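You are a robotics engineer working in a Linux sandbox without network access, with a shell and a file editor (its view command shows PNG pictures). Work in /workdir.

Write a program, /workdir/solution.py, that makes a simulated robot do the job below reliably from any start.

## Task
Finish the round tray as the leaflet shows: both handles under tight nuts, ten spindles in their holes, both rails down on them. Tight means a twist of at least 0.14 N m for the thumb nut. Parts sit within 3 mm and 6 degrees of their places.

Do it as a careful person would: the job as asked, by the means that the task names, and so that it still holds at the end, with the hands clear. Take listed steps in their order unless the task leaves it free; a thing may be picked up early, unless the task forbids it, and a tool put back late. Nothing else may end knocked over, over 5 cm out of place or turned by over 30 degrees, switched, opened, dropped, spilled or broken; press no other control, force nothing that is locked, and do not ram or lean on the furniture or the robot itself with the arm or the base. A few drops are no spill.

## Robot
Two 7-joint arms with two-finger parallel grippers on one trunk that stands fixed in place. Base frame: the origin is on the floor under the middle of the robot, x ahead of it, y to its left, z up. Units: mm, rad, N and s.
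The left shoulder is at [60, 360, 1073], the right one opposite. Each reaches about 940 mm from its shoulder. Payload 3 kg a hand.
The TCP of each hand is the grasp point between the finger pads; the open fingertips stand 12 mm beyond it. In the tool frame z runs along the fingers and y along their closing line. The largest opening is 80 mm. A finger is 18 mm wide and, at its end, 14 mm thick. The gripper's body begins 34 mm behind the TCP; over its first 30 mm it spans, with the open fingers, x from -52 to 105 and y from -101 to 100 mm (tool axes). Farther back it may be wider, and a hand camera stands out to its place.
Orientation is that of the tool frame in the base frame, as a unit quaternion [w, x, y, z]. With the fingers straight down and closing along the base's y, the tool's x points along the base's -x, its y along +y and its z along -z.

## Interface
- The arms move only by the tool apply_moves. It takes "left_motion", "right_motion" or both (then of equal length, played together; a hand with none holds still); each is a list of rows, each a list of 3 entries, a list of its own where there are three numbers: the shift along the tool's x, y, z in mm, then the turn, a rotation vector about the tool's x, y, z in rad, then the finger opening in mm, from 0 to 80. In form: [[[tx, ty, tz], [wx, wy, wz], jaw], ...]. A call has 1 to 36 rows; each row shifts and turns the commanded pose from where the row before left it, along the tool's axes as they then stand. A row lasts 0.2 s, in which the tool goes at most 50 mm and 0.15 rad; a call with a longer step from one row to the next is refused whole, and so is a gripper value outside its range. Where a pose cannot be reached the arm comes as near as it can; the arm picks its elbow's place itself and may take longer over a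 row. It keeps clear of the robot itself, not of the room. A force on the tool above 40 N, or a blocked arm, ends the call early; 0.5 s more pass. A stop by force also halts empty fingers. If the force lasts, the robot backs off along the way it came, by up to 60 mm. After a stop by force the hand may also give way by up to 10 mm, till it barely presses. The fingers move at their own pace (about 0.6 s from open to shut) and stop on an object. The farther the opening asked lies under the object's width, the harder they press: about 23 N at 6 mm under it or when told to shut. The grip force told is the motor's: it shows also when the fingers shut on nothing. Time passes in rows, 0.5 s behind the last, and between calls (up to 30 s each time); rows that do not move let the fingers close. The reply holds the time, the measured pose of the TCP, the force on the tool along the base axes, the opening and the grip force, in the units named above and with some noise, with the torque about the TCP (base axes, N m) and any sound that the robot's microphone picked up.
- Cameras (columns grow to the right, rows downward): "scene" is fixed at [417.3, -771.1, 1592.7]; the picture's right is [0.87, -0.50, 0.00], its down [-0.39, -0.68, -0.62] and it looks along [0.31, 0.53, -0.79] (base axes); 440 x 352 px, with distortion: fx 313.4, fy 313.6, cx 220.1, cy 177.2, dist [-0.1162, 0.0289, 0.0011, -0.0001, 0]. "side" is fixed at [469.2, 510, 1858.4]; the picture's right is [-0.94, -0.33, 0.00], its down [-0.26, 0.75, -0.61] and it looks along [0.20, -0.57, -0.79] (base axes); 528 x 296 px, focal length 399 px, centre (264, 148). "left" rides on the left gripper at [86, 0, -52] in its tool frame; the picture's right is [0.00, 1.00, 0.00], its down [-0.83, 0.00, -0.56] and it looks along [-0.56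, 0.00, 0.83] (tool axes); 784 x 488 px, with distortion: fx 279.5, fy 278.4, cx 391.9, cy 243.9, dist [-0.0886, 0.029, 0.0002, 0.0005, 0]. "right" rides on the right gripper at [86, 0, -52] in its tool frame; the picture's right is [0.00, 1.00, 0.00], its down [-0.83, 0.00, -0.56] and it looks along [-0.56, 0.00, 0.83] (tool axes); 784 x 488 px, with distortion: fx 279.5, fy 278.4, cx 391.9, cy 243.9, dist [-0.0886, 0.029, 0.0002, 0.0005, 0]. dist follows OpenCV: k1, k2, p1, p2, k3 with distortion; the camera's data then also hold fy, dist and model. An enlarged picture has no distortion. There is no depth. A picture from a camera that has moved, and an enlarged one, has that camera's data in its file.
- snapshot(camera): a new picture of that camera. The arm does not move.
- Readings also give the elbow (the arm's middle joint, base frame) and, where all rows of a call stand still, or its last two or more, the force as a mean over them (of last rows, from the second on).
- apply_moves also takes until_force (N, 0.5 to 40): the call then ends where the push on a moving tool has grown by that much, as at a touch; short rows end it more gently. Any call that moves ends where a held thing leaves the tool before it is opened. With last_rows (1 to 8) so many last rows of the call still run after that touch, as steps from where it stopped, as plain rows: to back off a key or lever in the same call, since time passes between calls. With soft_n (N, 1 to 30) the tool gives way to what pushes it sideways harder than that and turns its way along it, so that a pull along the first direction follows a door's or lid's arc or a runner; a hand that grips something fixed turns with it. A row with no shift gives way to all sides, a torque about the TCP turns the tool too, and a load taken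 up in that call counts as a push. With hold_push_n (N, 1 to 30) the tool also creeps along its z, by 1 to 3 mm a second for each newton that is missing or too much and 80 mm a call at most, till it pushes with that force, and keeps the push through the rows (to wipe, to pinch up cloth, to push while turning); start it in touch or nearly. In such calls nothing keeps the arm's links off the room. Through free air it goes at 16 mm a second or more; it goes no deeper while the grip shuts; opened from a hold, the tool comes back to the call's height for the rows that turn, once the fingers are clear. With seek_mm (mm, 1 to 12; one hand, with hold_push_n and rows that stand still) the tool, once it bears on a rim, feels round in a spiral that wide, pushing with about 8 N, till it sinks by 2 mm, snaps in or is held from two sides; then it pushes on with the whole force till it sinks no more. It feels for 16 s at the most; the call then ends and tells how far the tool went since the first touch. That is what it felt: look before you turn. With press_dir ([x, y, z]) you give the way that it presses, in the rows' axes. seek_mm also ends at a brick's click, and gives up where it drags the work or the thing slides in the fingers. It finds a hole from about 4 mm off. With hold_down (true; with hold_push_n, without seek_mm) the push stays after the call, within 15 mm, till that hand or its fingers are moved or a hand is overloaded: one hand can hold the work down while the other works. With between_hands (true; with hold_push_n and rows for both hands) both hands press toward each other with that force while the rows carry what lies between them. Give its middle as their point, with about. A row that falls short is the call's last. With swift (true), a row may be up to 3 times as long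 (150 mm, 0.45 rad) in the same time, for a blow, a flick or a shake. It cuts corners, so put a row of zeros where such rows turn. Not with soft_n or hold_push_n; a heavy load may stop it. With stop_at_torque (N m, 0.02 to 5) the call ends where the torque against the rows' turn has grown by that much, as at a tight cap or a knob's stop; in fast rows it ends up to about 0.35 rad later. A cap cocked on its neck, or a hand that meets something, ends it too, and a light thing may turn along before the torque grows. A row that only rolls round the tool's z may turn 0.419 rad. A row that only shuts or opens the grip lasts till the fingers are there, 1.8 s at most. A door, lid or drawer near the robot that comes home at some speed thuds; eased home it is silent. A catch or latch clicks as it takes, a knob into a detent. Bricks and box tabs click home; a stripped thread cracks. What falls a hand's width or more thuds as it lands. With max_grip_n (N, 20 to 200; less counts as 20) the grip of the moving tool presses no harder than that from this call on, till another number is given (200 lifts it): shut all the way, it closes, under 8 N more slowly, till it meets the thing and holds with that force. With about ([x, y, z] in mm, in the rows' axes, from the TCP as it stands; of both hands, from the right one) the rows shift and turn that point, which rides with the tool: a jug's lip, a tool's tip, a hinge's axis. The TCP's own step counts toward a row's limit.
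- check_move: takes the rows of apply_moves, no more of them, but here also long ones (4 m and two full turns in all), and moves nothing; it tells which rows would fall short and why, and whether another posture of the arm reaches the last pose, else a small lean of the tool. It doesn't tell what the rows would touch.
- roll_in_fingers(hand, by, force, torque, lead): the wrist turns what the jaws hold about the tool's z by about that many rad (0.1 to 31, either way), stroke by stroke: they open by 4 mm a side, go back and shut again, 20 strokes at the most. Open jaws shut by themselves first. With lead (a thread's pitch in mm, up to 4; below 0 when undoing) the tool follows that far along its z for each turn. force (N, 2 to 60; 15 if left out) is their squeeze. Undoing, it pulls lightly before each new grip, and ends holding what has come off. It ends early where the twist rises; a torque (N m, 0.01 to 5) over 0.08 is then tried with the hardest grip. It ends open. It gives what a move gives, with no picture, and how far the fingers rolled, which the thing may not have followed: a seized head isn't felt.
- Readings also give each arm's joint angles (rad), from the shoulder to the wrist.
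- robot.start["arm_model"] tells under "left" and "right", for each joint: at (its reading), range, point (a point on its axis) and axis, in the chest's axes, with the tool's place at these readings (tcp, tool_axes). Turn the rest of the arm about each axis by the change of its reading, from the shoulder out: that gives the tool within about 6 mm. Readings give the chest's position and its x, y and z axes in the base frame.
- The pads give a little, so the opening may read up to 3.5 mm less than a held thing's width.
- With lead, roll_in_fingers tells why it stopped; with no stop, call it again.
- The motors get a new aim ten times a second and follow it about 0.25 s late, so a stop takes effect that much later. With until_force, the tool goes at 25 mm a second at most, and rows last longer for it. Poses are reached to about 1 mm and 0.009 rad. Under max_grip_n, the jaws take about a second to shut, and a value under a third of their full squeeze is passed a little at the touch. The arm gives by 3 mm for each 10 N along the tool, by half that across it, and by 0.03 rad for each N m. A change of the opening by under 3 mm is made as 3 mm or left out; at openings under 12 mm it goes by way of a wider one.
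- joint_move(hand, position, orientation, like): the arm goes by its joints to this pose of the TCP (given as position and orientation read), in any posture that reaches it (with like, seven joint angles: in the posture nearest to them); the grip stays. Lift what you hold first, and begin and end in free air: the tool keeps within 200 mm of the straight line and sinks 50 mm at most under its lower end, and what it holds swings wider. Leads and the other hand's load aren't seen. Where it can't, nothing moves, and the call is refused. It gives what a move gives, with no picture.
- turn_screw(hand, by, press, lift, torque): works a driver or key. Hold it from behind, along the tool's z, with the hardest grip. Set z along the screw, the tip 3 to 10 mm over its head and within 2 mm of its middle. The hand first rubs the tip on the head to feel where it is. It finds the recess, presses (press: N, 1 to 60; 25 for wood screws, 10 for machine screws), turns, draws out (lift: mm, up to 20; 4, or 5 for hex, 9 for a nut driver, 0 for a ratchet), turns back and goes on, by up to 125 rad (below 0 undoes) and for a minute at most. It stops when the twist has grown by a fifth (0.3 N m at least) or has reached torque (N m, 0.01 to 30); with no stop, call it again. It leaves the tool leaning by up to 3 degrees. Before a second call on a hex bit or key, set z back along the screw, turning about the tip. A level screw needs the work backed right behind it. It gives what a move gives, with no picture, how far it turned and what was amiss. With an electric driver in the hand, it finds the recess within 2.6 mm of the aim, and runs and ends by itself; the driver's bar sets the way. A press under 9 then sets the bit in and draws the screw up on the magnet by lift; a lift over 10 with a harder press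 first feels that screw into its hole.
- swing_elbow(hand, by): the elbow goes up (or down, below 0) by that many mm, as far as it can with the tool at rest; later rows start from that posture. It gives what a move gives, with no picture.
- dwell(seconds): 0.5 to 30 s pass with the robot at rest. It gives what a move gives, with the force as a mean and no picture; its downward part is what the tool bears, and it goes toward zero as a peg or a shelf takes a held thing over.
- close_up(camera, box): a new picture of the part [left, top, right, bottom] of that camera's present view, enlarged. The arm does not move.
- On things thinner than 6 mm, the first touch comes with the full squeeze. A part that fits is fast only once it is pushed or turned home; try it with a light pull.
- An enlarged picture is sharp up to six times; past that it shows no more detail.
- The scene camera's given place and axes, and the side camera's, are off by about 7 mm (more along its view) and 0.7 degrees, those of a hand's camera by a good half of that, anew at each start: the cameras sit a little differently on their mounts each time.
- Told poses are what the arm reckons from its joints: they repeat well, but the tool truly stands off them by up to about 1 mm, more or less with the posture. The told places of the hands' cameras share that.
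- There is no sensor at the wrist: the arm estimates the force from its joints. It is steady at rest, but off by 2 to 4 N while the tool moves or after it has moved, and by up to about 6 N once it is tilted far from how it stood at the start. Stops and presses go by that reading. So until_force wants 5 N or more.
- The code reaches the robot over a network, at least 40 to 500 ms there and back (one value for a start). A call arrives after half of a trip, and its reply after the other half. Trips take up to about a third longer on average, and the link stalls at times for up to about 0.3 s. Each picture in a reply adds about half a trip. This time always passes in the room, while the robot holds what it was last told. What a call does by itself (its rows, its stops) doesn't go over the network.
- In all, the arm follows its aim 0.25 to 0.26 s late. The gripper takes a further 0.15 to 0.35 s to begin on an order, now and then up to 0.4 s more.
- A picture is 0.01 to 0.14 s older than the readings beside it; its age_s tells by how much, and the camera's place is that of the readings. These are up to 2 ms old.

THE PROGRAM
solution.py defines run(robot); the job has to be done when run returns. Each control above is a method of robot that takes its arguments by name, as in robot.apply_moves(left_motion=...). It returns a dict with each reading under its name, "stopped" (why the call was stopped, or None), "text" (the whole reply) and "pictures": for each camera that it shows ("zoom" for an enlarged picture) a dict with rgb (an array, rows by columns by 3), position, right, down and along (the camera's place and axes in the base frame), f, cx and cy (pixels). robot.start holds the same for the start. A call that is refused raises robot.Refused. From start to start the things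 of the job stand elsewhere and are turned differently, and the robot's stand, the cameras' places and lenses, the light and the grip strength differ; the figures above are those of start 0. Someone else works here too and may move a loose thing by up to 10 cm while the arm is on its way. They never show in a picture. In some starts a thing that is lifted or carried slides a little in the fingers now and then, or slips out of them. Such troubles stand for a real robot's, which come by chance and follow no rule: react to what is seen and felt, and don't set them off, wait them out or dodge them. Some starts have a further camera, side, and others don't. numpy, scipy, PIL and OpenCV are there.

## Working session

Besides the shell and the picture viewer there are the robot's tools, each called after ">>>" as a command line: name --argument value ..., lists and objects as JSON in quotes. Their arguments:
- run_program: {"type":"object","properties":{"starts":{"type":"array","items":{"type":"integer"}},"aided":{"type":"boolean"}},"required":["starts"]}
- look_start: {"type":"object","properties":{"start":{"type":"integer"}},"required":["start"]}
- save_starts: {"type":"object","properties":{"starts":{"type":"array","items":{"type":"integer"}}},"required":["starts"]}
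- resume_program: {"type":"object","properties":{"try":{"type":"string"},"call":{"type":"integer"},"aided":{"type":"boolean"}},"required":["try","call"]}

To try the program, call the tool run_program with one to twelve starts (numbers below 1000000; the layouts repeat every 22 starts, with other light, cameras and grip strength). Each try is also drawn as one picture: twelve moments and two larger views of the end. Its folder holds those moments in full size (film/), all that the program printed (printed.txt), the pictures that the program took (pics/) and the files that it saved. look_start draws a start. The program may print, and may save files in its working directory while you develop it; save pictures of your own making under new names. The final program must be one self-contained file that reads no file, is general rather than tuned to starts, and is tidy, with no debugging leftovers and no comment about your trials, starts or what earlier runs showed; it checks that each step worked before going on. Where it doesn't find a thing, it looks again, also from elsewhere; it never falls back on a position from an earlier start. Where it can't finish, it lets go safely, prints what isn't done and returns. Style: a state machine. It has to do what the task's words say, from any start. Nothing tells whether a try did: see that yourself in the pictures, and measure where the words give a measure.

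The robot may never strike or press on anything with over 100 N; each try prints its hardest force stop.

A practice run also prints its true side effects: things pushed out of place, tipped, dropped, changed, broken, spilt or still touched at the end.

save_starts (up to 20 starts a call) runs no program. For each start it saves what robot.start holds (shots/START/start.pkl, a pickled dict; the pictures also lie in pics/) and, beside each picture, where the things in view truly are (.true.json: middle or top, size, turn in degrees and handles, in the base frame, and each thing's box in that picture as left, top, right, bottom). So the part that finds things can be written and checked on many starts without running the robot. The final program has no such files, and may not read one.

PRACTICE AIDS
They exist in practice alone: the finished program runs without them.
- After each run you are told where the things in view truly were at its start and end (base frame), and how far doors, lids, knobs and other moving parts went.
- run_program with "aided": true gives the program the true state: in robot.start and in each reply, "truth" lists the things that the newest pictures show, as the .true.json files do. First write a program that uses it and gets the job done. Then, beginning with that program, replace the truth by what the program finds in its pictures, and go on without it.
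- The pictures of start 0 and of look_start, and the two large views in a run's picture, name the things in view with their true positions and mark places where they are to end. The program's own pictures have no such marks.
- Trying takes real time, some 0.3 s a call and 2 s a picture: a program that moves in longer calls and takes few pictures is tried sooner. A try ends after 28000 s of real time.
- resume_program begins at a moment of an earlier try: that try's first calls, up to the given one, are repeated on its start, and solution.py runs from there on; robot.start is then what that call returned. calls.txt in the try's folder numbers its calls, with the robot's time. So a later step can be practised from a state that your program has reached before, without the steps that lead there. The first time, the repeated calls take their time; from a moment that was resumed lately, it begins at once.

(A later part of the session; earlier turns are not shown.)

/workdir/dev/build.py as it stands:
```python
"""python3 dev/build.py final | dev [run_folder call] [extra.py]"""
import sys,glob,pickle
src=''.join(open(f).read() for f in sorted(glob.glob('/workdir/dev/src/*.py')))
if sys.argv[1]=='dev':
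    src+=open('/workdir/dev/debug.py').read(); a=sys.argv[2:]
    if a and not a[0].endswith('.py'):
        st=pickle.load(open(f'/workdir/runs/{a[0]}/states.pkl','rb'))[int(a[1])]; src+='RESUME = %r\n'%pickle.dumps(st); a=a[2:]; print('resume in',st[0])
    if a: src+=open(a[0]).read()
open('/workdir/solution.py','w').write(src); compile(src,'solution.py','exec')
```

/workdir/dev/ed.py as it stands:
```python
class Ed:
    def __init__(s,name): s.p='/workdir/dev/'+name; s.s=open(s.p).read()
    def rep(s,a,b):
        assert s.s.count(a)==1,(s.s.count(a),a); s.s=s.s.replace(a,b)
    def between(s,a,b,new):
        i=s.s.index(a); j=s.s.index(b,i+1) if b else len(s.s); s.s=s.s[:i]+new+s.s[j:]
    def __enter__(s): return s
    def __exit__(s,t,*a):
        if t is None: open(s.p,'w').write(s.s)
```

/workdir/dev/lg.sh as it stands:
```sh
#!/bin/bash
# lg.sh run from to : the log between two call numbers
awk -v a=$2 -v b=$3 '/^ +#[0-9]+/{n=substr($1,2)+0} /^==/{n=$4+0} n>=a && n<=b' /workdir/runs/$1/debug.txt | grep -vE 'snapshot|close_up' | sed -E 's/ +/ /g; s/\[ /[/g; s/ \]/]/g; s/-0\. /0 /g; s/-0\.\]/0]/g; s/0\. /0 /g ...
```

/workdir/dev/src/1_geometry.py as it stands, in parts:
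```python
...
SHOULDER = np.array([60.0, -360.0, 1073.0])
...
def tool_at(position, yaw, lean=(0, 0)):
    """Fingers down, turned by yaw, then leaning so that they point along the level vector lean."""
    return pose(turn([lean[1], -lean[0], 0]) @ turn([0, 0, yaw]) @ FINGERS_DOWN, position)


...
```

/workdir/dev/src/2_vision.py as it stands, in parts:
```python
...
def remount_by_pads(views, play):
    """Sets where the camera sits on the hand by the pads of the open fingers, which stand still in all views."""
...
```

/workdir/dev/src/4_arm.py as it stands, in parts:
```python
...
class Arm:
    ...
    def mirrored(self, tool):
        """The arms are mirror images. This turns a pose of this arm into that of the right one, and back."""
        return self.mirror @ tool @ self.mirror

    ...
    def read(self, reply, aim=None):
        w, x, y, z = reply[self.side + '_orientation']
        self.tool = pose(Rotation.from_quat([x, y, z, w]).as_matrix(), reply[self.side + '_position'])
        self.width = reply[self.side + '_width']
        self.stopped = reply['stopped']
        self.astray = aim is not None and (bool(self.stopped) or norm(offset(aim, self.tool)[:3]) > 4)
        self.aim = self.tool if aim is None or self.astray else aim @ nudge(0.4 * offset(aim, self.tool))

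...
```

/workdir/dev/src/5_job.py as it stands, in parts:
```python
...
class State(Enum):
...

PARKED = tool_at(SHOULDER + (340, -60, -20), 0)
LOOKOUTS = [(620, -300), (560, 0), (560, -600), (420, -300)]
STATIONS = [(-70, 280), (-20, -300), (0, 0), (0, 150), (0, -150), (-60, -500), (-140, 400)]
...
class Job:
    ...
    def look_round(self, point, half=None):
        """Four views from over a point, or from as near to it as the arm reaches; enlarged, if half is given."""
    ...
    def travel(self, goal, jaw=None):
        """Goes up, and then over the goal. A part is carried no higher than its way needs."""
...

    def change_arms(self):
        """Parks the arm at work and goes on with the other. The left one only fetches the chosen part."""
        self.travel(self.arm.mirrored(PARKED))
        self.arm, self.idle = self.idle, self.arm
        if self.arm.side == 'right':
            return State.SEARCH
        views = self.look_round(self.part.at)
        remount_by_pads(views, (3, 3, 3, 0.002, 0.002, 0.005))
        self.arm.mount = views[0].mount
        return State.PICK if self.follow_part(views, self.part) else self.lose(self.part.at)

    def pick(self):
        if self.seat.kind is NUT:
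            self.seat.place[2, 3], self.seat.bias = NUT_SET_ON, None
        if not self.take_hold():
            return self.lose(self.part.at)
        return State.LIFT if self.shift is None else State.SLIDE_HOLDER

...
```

View /workdir/runs/056_start76/film.png

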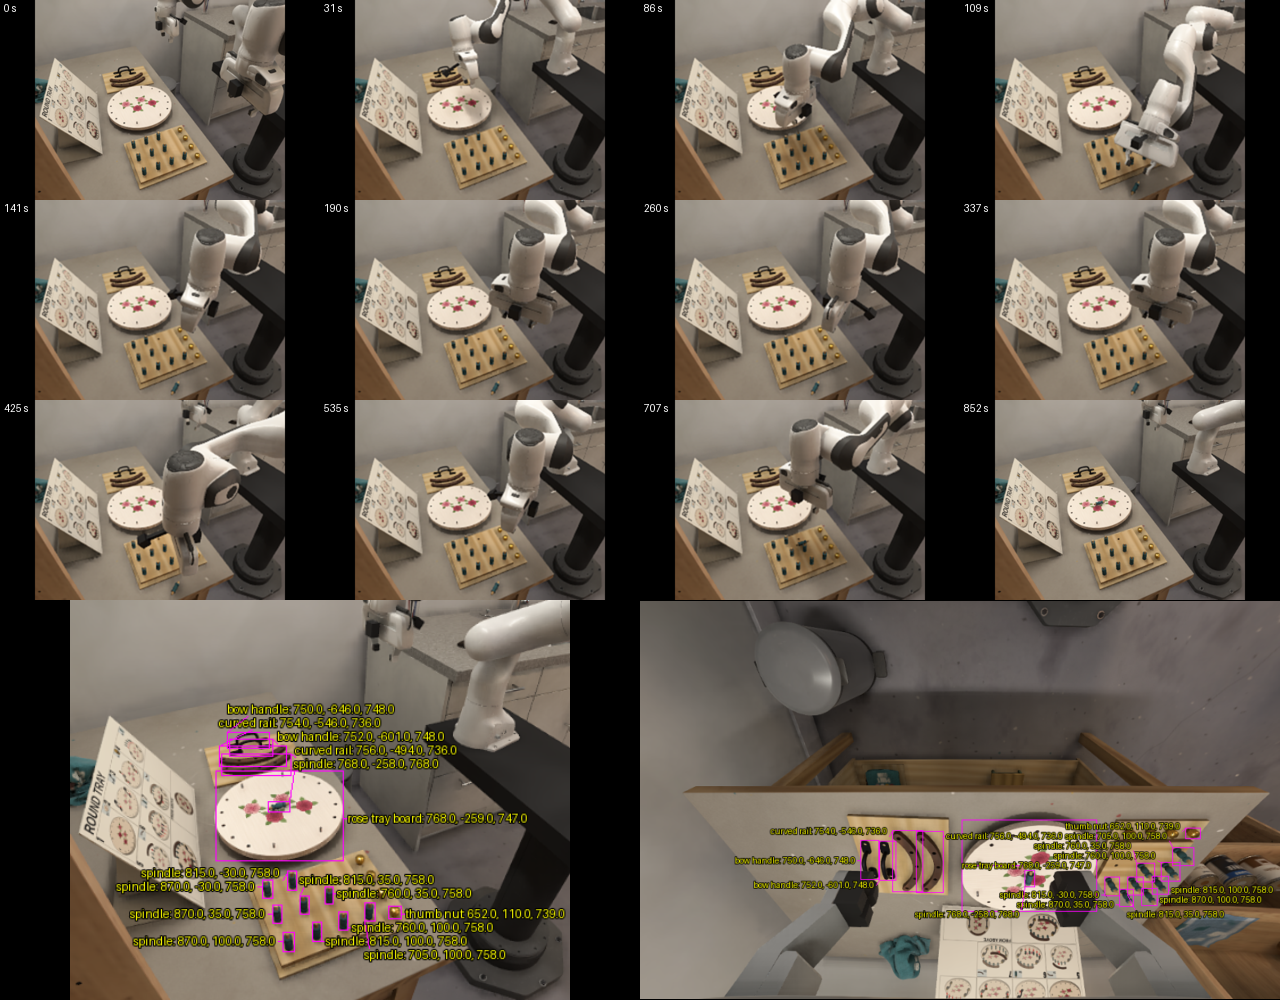

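```bash
cd /workdir; dev/lg.sh 056_start76 70 81 170 | head -40; echo ...; dev/lg.sh 056_start76 280 304 150| head -40; echo ...; dev/lg.sh 056_start76 360 364 250; dev/lg.sh 056_start69 349 352 250;  dev/lg.sh 056_start69 371 373 250
```

```text
 fallen spindle zoom 0.76 [786.3 190.7 727.9] tilt 91
 loose n(652,11,728) n(652,61,728) n(652,-39,728) n(652,111,728) s(815,36,757) s(760,101,757) s(815,-29,757) s(815,101,757) s(870,-29,757) s(705,101,757) s(870,36,757) s(
== CHOOSE call 70 t145 cpu25 near spindle 3 try1
== CHANGE_ARMS call 70 t145 cpu26 near spindle 3 try2
 #71 t154 n33 [400.2 -419.9 1052.2] y0.00 [0 0] f [1.6 0.3 0.4] w 80.0 
 #72 t159 applyL n19 [786.2 191.1 948.] y1.34 [0 0] f [0.9 1.7 0.2] w 80.0 
 #74 t163 applyL n16 [786.5 190.6 948.1] y-0.23 [0 0] f [0.8 1.8 0] w 80.0 
 #76 t167 applyL n16 [786.4 190.2 948.1] y4.49 [0 0] f [0.8 1.9 -0.2] w 80.0 
 #78 t171 applyL n16 [786.5 190.3 948.6] y2.91 [0 0] f [0.4 0.5 -1.4] w 80.0 
 marks 0.36
 marks 0.38
 marks 0.36
 marks 0.46
 marks 0.33
 marks 0.34
 marks 0.26
 marks 0.30
 marks 0.23
 marks 0.30
 marks 0.27
 marks 0.29
 marks 0.36
 marks 0.38
 marks 0.36
 marks 0.35
 marks 0.38
 marks 0.39
 marks 0.38
 marks 0.40
 marks 0.91
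 marks 0.92
 fit spindle v4 r4.0 0.42 [786.7 189.1 727.9] d [0.3 -1.6 0 0 0 -0.6]
 fit spindle v4 r2.0 0.41 [787.3 191.8 727.9] d [1. 1.1 0 0 0 -0.3]
 fit spindle v4 r7.0 0.38 [787.5 189.5 728.] d [1.1 -1.2 0 0 0 0.1]
== SEARCH call 79 t171 cpu27 near spindle 3 try2
 loose n(652,11,728) n(652,61,728) n(652,-39,728) n(652,111,728) s(815,36,757) s(760,101,757) s(815,-29,757) s(815,101,757) s(870,-29,757) s(705,101,757) s(870,36,757) s(
== CHANGE_ARMS call 79 t171 cpu27 near spindle 3 try2
 #80 t180 applyL n36 [399.6 420.5 1053.2] y0.00 [0.01 0] f [1.1 -1.4 2.4] w 80.0 
 #81 t181 applyL n3 [399.8 420.4 1053.1] y0.00 [0 0] f [1. -1.4 2.2] w 80.0 
== SEARCH call 81 t181 cpu27 near spindle 3 try2
...
 fallen spindle zoom 0.68 [787.7 192. 730.9] tilt 89
 loose n(652,11,728) n(652,62,728) n(653,-39,728) n(652,112,728) s(816,36,757) s(761,102,757) s(816,-28,757) s(816,102,757) s(706,102,758) s(872,103,7
== CHOOSE call 280 t635 cpu84 near spindle 3 try7
== CHANGE_ARMS call 280 t635 cpu85 near spindle 3 try8
 #281 t643 n24 [399.4 -419.7 1053.1] y0.00 [0 0] f [0.7 0.5 -1.1] w 80.0 
 #282 t647 applyL n19 [787.9 193.3 949.5] y1.35 [0 0] f [1.5 0.5 -0.5] w 80.0 
 #284 t652 applyL n16 [788. 192.6 950.5] y-0.22 [0 0] f [2. 0.9 0.9] w 80.0 
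 #286 t656 applyL n16 [787.8 192.1 950.5] y4.49 [0 0] f [-0.3 1.4 -0.1] w 80.0 
 #288 t660 applyL n16 [788. 192. 950.3] y2.92 [0 0] f [0.5 1.1 -0.5] w 80.0 
 marks 0.92
 marks 0.92
 fit spindle v4 r4.0 0.71 [787.9 190.3 731.] d [0.2 -1.7 0.1 0 0 0.2]
 fit spindle v4 r2.0 0.73 [787.9 190.3 731.] d [0.2 -1.6 0.1 0 0 0.1]
 fit spindle v4 r7.0 0.72 [787.9 190.3 731.] d [0.2 -1.6 0.1 0 0 0.1]
== PICK call 289 t660 cpu85 near spindle 3 try8
 #290 t663 applyL n11 [800.8 200.2 867.7] y3.80 [-0.04 -0.03] f [1.4 0.9 0] w 27.7 
 fit spindle v1 r4.0 0.94 [788.4 191.2 730.9] d [0.5 0.9 -0.1 0 0 -0.3]
 #292 t668 applyL n22 [801.1 200.6 768.9] y3.80 [-0.04 -0.03] f [0.7 0.6 -0.3] w 27.7 
 fit spindle v1 r4.0 0.80 [790.1 191.5 730.4] d [1.6 0.3 -0.5 0 0 0.1]
 fit spindle v1 r2.0 0.79 [790.1 191.5 730.4] d [1.6 0.3 -0.5 0 0 0.1]
 fit spindle v1 r7.0 0.81 [790.1 191.6 730.5] d [1.7 0.3 -0.5 0 0 0.1]
 #294 t670 applyL n3 [802.6 201.3 757.9] y3.80 [-0.04 -0.03] f [0.8 1.5 0.8] w 27.7 
 #295 t672 applyL n7 [802.4 201.4 738.4] y3.79 [-0.03 -0.02] f [2.6 1.4 -0.9] w 27.7 
 #296 t673 applyL n2 [802.4 201.4 738.5] y3.79 [-0.03 -0.02] f [2.5 1.2 -0.8] w 14.4 g24 
== LIFT call 296 t673 cpu85 near spindle 3 try8
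 #297 t675 applyL n5 [802.2 201.4 753.4] y3.79 [-0.03 -0.02] f [1.3 1.6 -0.1] w 14.4 g24 
== SET_DOWN call 297 t675 cpu85 near spindle 3 try8
 #298 t676 applyL n4 [802.1 201.7 821.6] y3.79 [-0.03 -0.02] f [0.8 2. 0.5] w 14.4 g24 
 #299 t682 applyL n24 [736.2 0.7 820.2] y-0.01 [0.08 0] f [1.2 1.7 0.3] w 14.4 g24 
 #300 t685 applyL n14 [736.5 1. 761.4] y0.00 [0.08 0] f [-0.2 1.5 1.5] w 14.4 g24 
 #301 t687 applyL n16 [736.8 1.2 759.5] y0.00 [0.08 0] f [-1. 2.4 2.8] w 14.4 g24 STOP row 6 (left hand): the force on the tool changed by as much as 
 #302 t688 applyL n2 [736.8 1.2 759.5] y0.00 [0.08 0] f [-1. 2.4 2.6] w 14.4 g24 
 #303 t689 applyL n2 [736.8 1.2 759.6] y0.00 [0.08 0] f [-1. 2.4 2.7] w 28.5 
 #304 t691 applyL n5 [736.5 1.1 784.2] y0.00 [0.08 0] f [0.1 2.2 -1.3] w 28.5 
== CHOOSE call 304 t691 cpu85 near spindle 3 try8
== SEARCH call 304 t691 cpu85 near spindle 3 try8
 loose n(652,11,728) n(652,62,728) n(653,-39,728) n(652,112,728) s(816,36,757) s(761,102,757) s(816,-28,757) s(816,102,757) s(706,102,758) s(872,103,7
== CHANGE_ARMS call 304 t691 cpu85 near spindle 3 try8
...
 #360 t807 n16 [769.2 -257.6 951.] y3.28 [0 0] f [0.9 2.3 -2.7] w 80.0 
 fallen spindle zoom 0.73 [769.2 -256.9 769.9] tilt 90
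 loose n(652,12,729) n(652,62,729) n(653,-38,729) n(652,113,729) s(816,37,757) s(761,102,758) s(815,-27,758) s(816,102,758) s(706,102,758) s(871,102,757) s(761,37,757) h(753,-600,728) h(751,-645,727) r(755,-526,728) r(759,-475,729) s(871,37,760) s(87
== CHOOSE call 362 t807 cpu100 near spindle 3 try9
 plan spindle cost 7.7 w15 [757. -257. 779.] y3.14 [0.84 0] -> far spindle 1 [878. -352. 790] y1.09 [0.33 0.64]
== PICK call 362 t807 cpu100 far spindle 1 try0
 #363 t810 n11 [760.3 -255.1 887.1] y3.16 [0.67 -0.02] f [0.8 3.8 1.] w 28.1 ['right hand out of reach, approached as far as the arm can: row 7 (row 7: joint 3, 7 at its end (1 is at the shoulder); short by 7.0 mm and 0.07 rad)']
== SEARCH call 363 t810 cpu100 far spindle 1 try0
 #364 t813 n10 [769.2 -257.5 951.1] y3.29 [0 0] f [-0.1 1.3 -1.4] w 79.6 
 fallen spindle zoom 0.85 [772.7 -265.1 769.9] tilt 90
 loose n(651,-40,730) s(814,100,757) s(759,100,758) s(814,-28,758) s(814,36,758) s(869,-29,757) s(869,35,757) s(704,100,758) s(869,100,757) s(759,35,758) h(775,-603,727) h(777,-648,727) r(772,-529,728) r(772,-477,728) s(773,-265,770 t90)
== CHOOSE call 350 t740 cpu94 near spindle 3 try5
 plan spindle cost 7.7 w15 [760 -265. 779.] y3.14 [0.85 0] -> far spindle 1 [870 -370 790] y1.00 [0.39 0.61]
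== PICK call 350 t740 cpu95 far spindle 1 try0
 #351 t749 n36 [762.9 -265.5 893.3] y2.39 [0.71 0] f [-0.1 -0.1 -2.8] w 28.1 
 #352 t751 n10 [762.8 -263.3 879.9] y2.89 [0.79 -0.01] f [0.9 -0.1 -1.5] w 28.1 ['right hand out of reach, approached as far as the arm can: row 6 (row 6: joint 2, 7 at its end (1 is at the shoulder); short by 4.0 mm and 0.105 rad)']
== SEARCH call 352 t751 cpu95 far spindle 1 try0
 fallen spindle zoom 0.84 [771.9 -265.9 768.5] tilt 90
 loose n(651,-40,730) s(814,100,757) s(759,100,758) s(813,-30,758) s(814,36,758) s(869,-29,757) s(869,35,757) s(704,100,758) s(869,100,757) s(759,35,758) h(775,-603,727) h(777,-648,727) r(772,-529,728) r(771,-477,728) s(772,-266,768 t90)
== CHOOSE call 372 t784 cpu102 far spindle 1 try0
 plan spindle cost 11.8 w15 [760 -266. 778.] y3.14 [0.85 0] -> far spindle 1 [869. -371. 789.] y0.99 [0.39 0.6]
== PICK call 372 t784 cpu102 far spindle 1 try0
 #373 t787 n11 [762.7 -265.1 888.1] y3.17 [0.65 -0.01] f [-0.3 0.3 -1.7] w 27.9 ['right hand out of reach, approached as far as the arm can: row 7 (row 7: joint 3, 7 at its end (1 is at the shoulder); short by 9.0 mm and 0.087 rad)']
== SEARCH call 373 t787 cpu102 far spindle 1 try0
```

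```bash
cd /workdir; for f in runs/04[2-9]_*/debug.txt runs/05*/debug.txt; do n=$(grep -c 'out of reach' $f); [ $n -gt 0 ] && { echo "$f $n of $(grep -c '#' $f)"; grep 'out of reach' $f | sed -E 's/ +/ /g; s/f \[.*approached as far as the arm can//; s/\(1 is at the shoulder\)//' | cut -c1-170 | head -4; }; done; head -5 runs/056_start76/calls.txt; grep -c . runs/056_start76/calls.txt; ls runs/056_start76/pics | head -3; cat runs/056_start76/pics/$(ls runs/056_start76/pics | grep json | sed -n 12p) | head -c 600
```

```text
runs/042_start46/debug.txt 1 of 966
 #862 t1664 apply n3 [ 733.2 -279.7 802.4] y3.13 [ 0.84 -0.01] : row 3 (row 3: joint 6 at its end ; short by 5.0 mm and 0.0 rad)']
runs/048_start31/debug.txt 1 of 708
 #590 t1154 apply n8 [ 600.9 -225.1 888.8] y2.64 [ 0.83 -0.01] : row 1 (row 1: joint 6 at its end ; short by 5.0 mm and 0.07 rad)']
runs/048_start32/debug.txt 5 of 649
 #395 t873 apply n12 [ 690.1 -337.5 891.3] y2.69 [0.76 0.16] : row 4 (row 4: joint 2, 7 at its end ; short by 3.0 mm and 0.105 rad)']
 #396 t874 apply n13 [ 692.6 -336.2 909.8] y2.82 [0.53 0.1 ] : row 4 (row 4: joint 2, 7 at its end ; short by 6.0 mm and 0.087 rad)']
 #453 t1012 apply n10 [ 661. -257.7 883.5] y2.81 [ 0.85 -0. ] : row 5 (row 5: joint 2, 7 at its end ; short by 4.0 mm and 0.105 rad)']
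 #454 t1014 apply n14 [ 668.2 -257.4 908.5] y2.99 [ 0.54 -0. ] : row 5 (row 5: joint 2, 7 at its end ; short by 5.0 mm and 0.087 rad)']
runs/048_start52/debug.txt 1 of 749
 #388 t908 apply n3 [ 727.1 -258. 809.6] y3.41 [0.81 0.22] : row 1 (row 1: joint 6 at its end ; short by 5.0 mm and 0.0 rad)']
runs/049_start36/debug.txt 1 of 508
 #527 t1179 apply n15 [ 540.9 -323.5 816.9] y3.16 [0.93 0.02] : row 12 (row 12: joint 5 at its end ; short by 3.0 mm and 0.0 rad)']
runs/050_start37/debug.txt 1 of 1047
 #667 t1450 apply n15 [ 672. -273.3 869. ] y3.14 [ 0.83 -0.01] : row 1 (row 1: joint 6 at its end ; short by 5.0 mm and 0.0 rad)']
runs/056_start69/debug.txt 6 of 421
 #45 t99 apply n24 [784.8 193.4 831.4] y3.72 [0.71 0.56] : row 21 (row 21: the arm is stretched; short by 10.0 mm and 0.087 rad)']
 #46 t100 apply n9 [783.2 194. 825.5] y3.73 [0.71 0.56] : row 2 (row 2: the arm is stretched; short by 8.0 mm and 0.017 rad)']
 #352 t751 apply n10 [ 762.8 -263.3 879.9] y2.89 [ 0.79 -0.01] : row 6 (row 6: joint 2, 7 at its end ; short by 4.0 mm and 0.105 rad)']
 #353 t753 apply n13 [ 771.9 -263.6 939.8] y3.21 [ 0.11 -0.01] : row 9 (row 9: joint 2, 7 at its end ; short by 4.0 mm and 0.052 rad)']
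runs/056_start70/debug.txt 1 of 427
 #46 t112 apply n8 [769.7 205.5 814.6] y3.82 [0.74 0.59] : row 3 (row 3: the arm is stretched; short by 9.0 mm and 0.0 rad)']
runs/056_start73/debug.txt 2 of 384
 #45 t104 apply n24 [783.8 194.8 833.7] y3.65 [0.67 0.54] : row 20 (row 20: the arm is stretched; short by 11.0 mm and 0.087 rad)']
 #46 t105 apply n10 [782.5 196. 832.1] y3.66 [0.68 0.53] : row 1 (row 1: the arm is stretched; short by 5.0 mm and 0.017 rad)']
runs/056_start76/debug.txt 3 of 384
 #45 t103 apply n24 [785.8 190.5 830.1] y3.72 [0.72 0.55] : row 21 (row 21: the arm is stretched; short by 10.0 mm and 0.087 rad)']
 #46 t104 apply n9 [785. 190.6 827.6] y3.73 [0.72 0.55] : row 1 (row 1: the arm is stretched; short by 5.0 mm and 0.0 rad)']
 #363 t810 apply n11 [ 760.3 -255.1 887.1] y3.16 [ 0.67 -0.02] : row 7 (row 7: joint 3, 7 at its end ; short by 7.0 mm and 0.07 rad)']
1 2.8 s apply_moves
2 4.4 s apply_moves
3 4.6 s snapshot
4 7.5 s apply_moves
5 7.6 s snapshot
384
000_left.json
000_left.png
000_right.json
{"position": [806.4, -259.8, 979.6], "right": [-0.0029, -1.0, 0.0015], "down": [-0.9792, 0.0033, 0.2028], "along": [-0.2028, -0.0008, -0.9792], "f": 279.5, "cx": 391.9, "cy": 243.9, "fy": 278.4, "dist": [-0.0886, 0.029, 0.0002, 0.0005, 0], "model": "radial", "age_s": 0.104}
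```

```bash
cd /workdir/dev; python3 - <<'E'
exec(open('/workdir/dev/ed.py').read())
with Ed('src/5_job.py') as e:
    e.rep('''PARKED = tool_at(SHOULDER + (340, -60, -20), 0)
''','''PARKED, WAITING = tool_at(SHOULDER + (340, -60, -20), 0), tool_at(SHOULDER + (640, -120, -50), 0)
''')
    e.between('    def change_arms(self):','    def pick(self):','''    def change_arms(self):
        """Takes the arm at work aside and goes on with the other. The left one only fetches the chosen part."""
        fetched = self.arm.side == 'left'
        self.travel(self.arm.mirrored(PARKED) if fetched else WAITING)
        self.arm, self.idle = self.idle, self.arm
        if fetched:
            return State.SEARCH
        views = self.look_round(self.part.at)
        remount_by_pads(views, (3, 3, 3, 0.002, 0.002, 0.005))
        self.arm.mount = views[0].mount
        return State.PICK

''')
E
cd /workdir; python3 dev/build.py final; python3 dev/lint.py | grep -v never; python3 dev/build.py dev
```

```text
unused {'run'}
unknown attrs set()
long lines []
```

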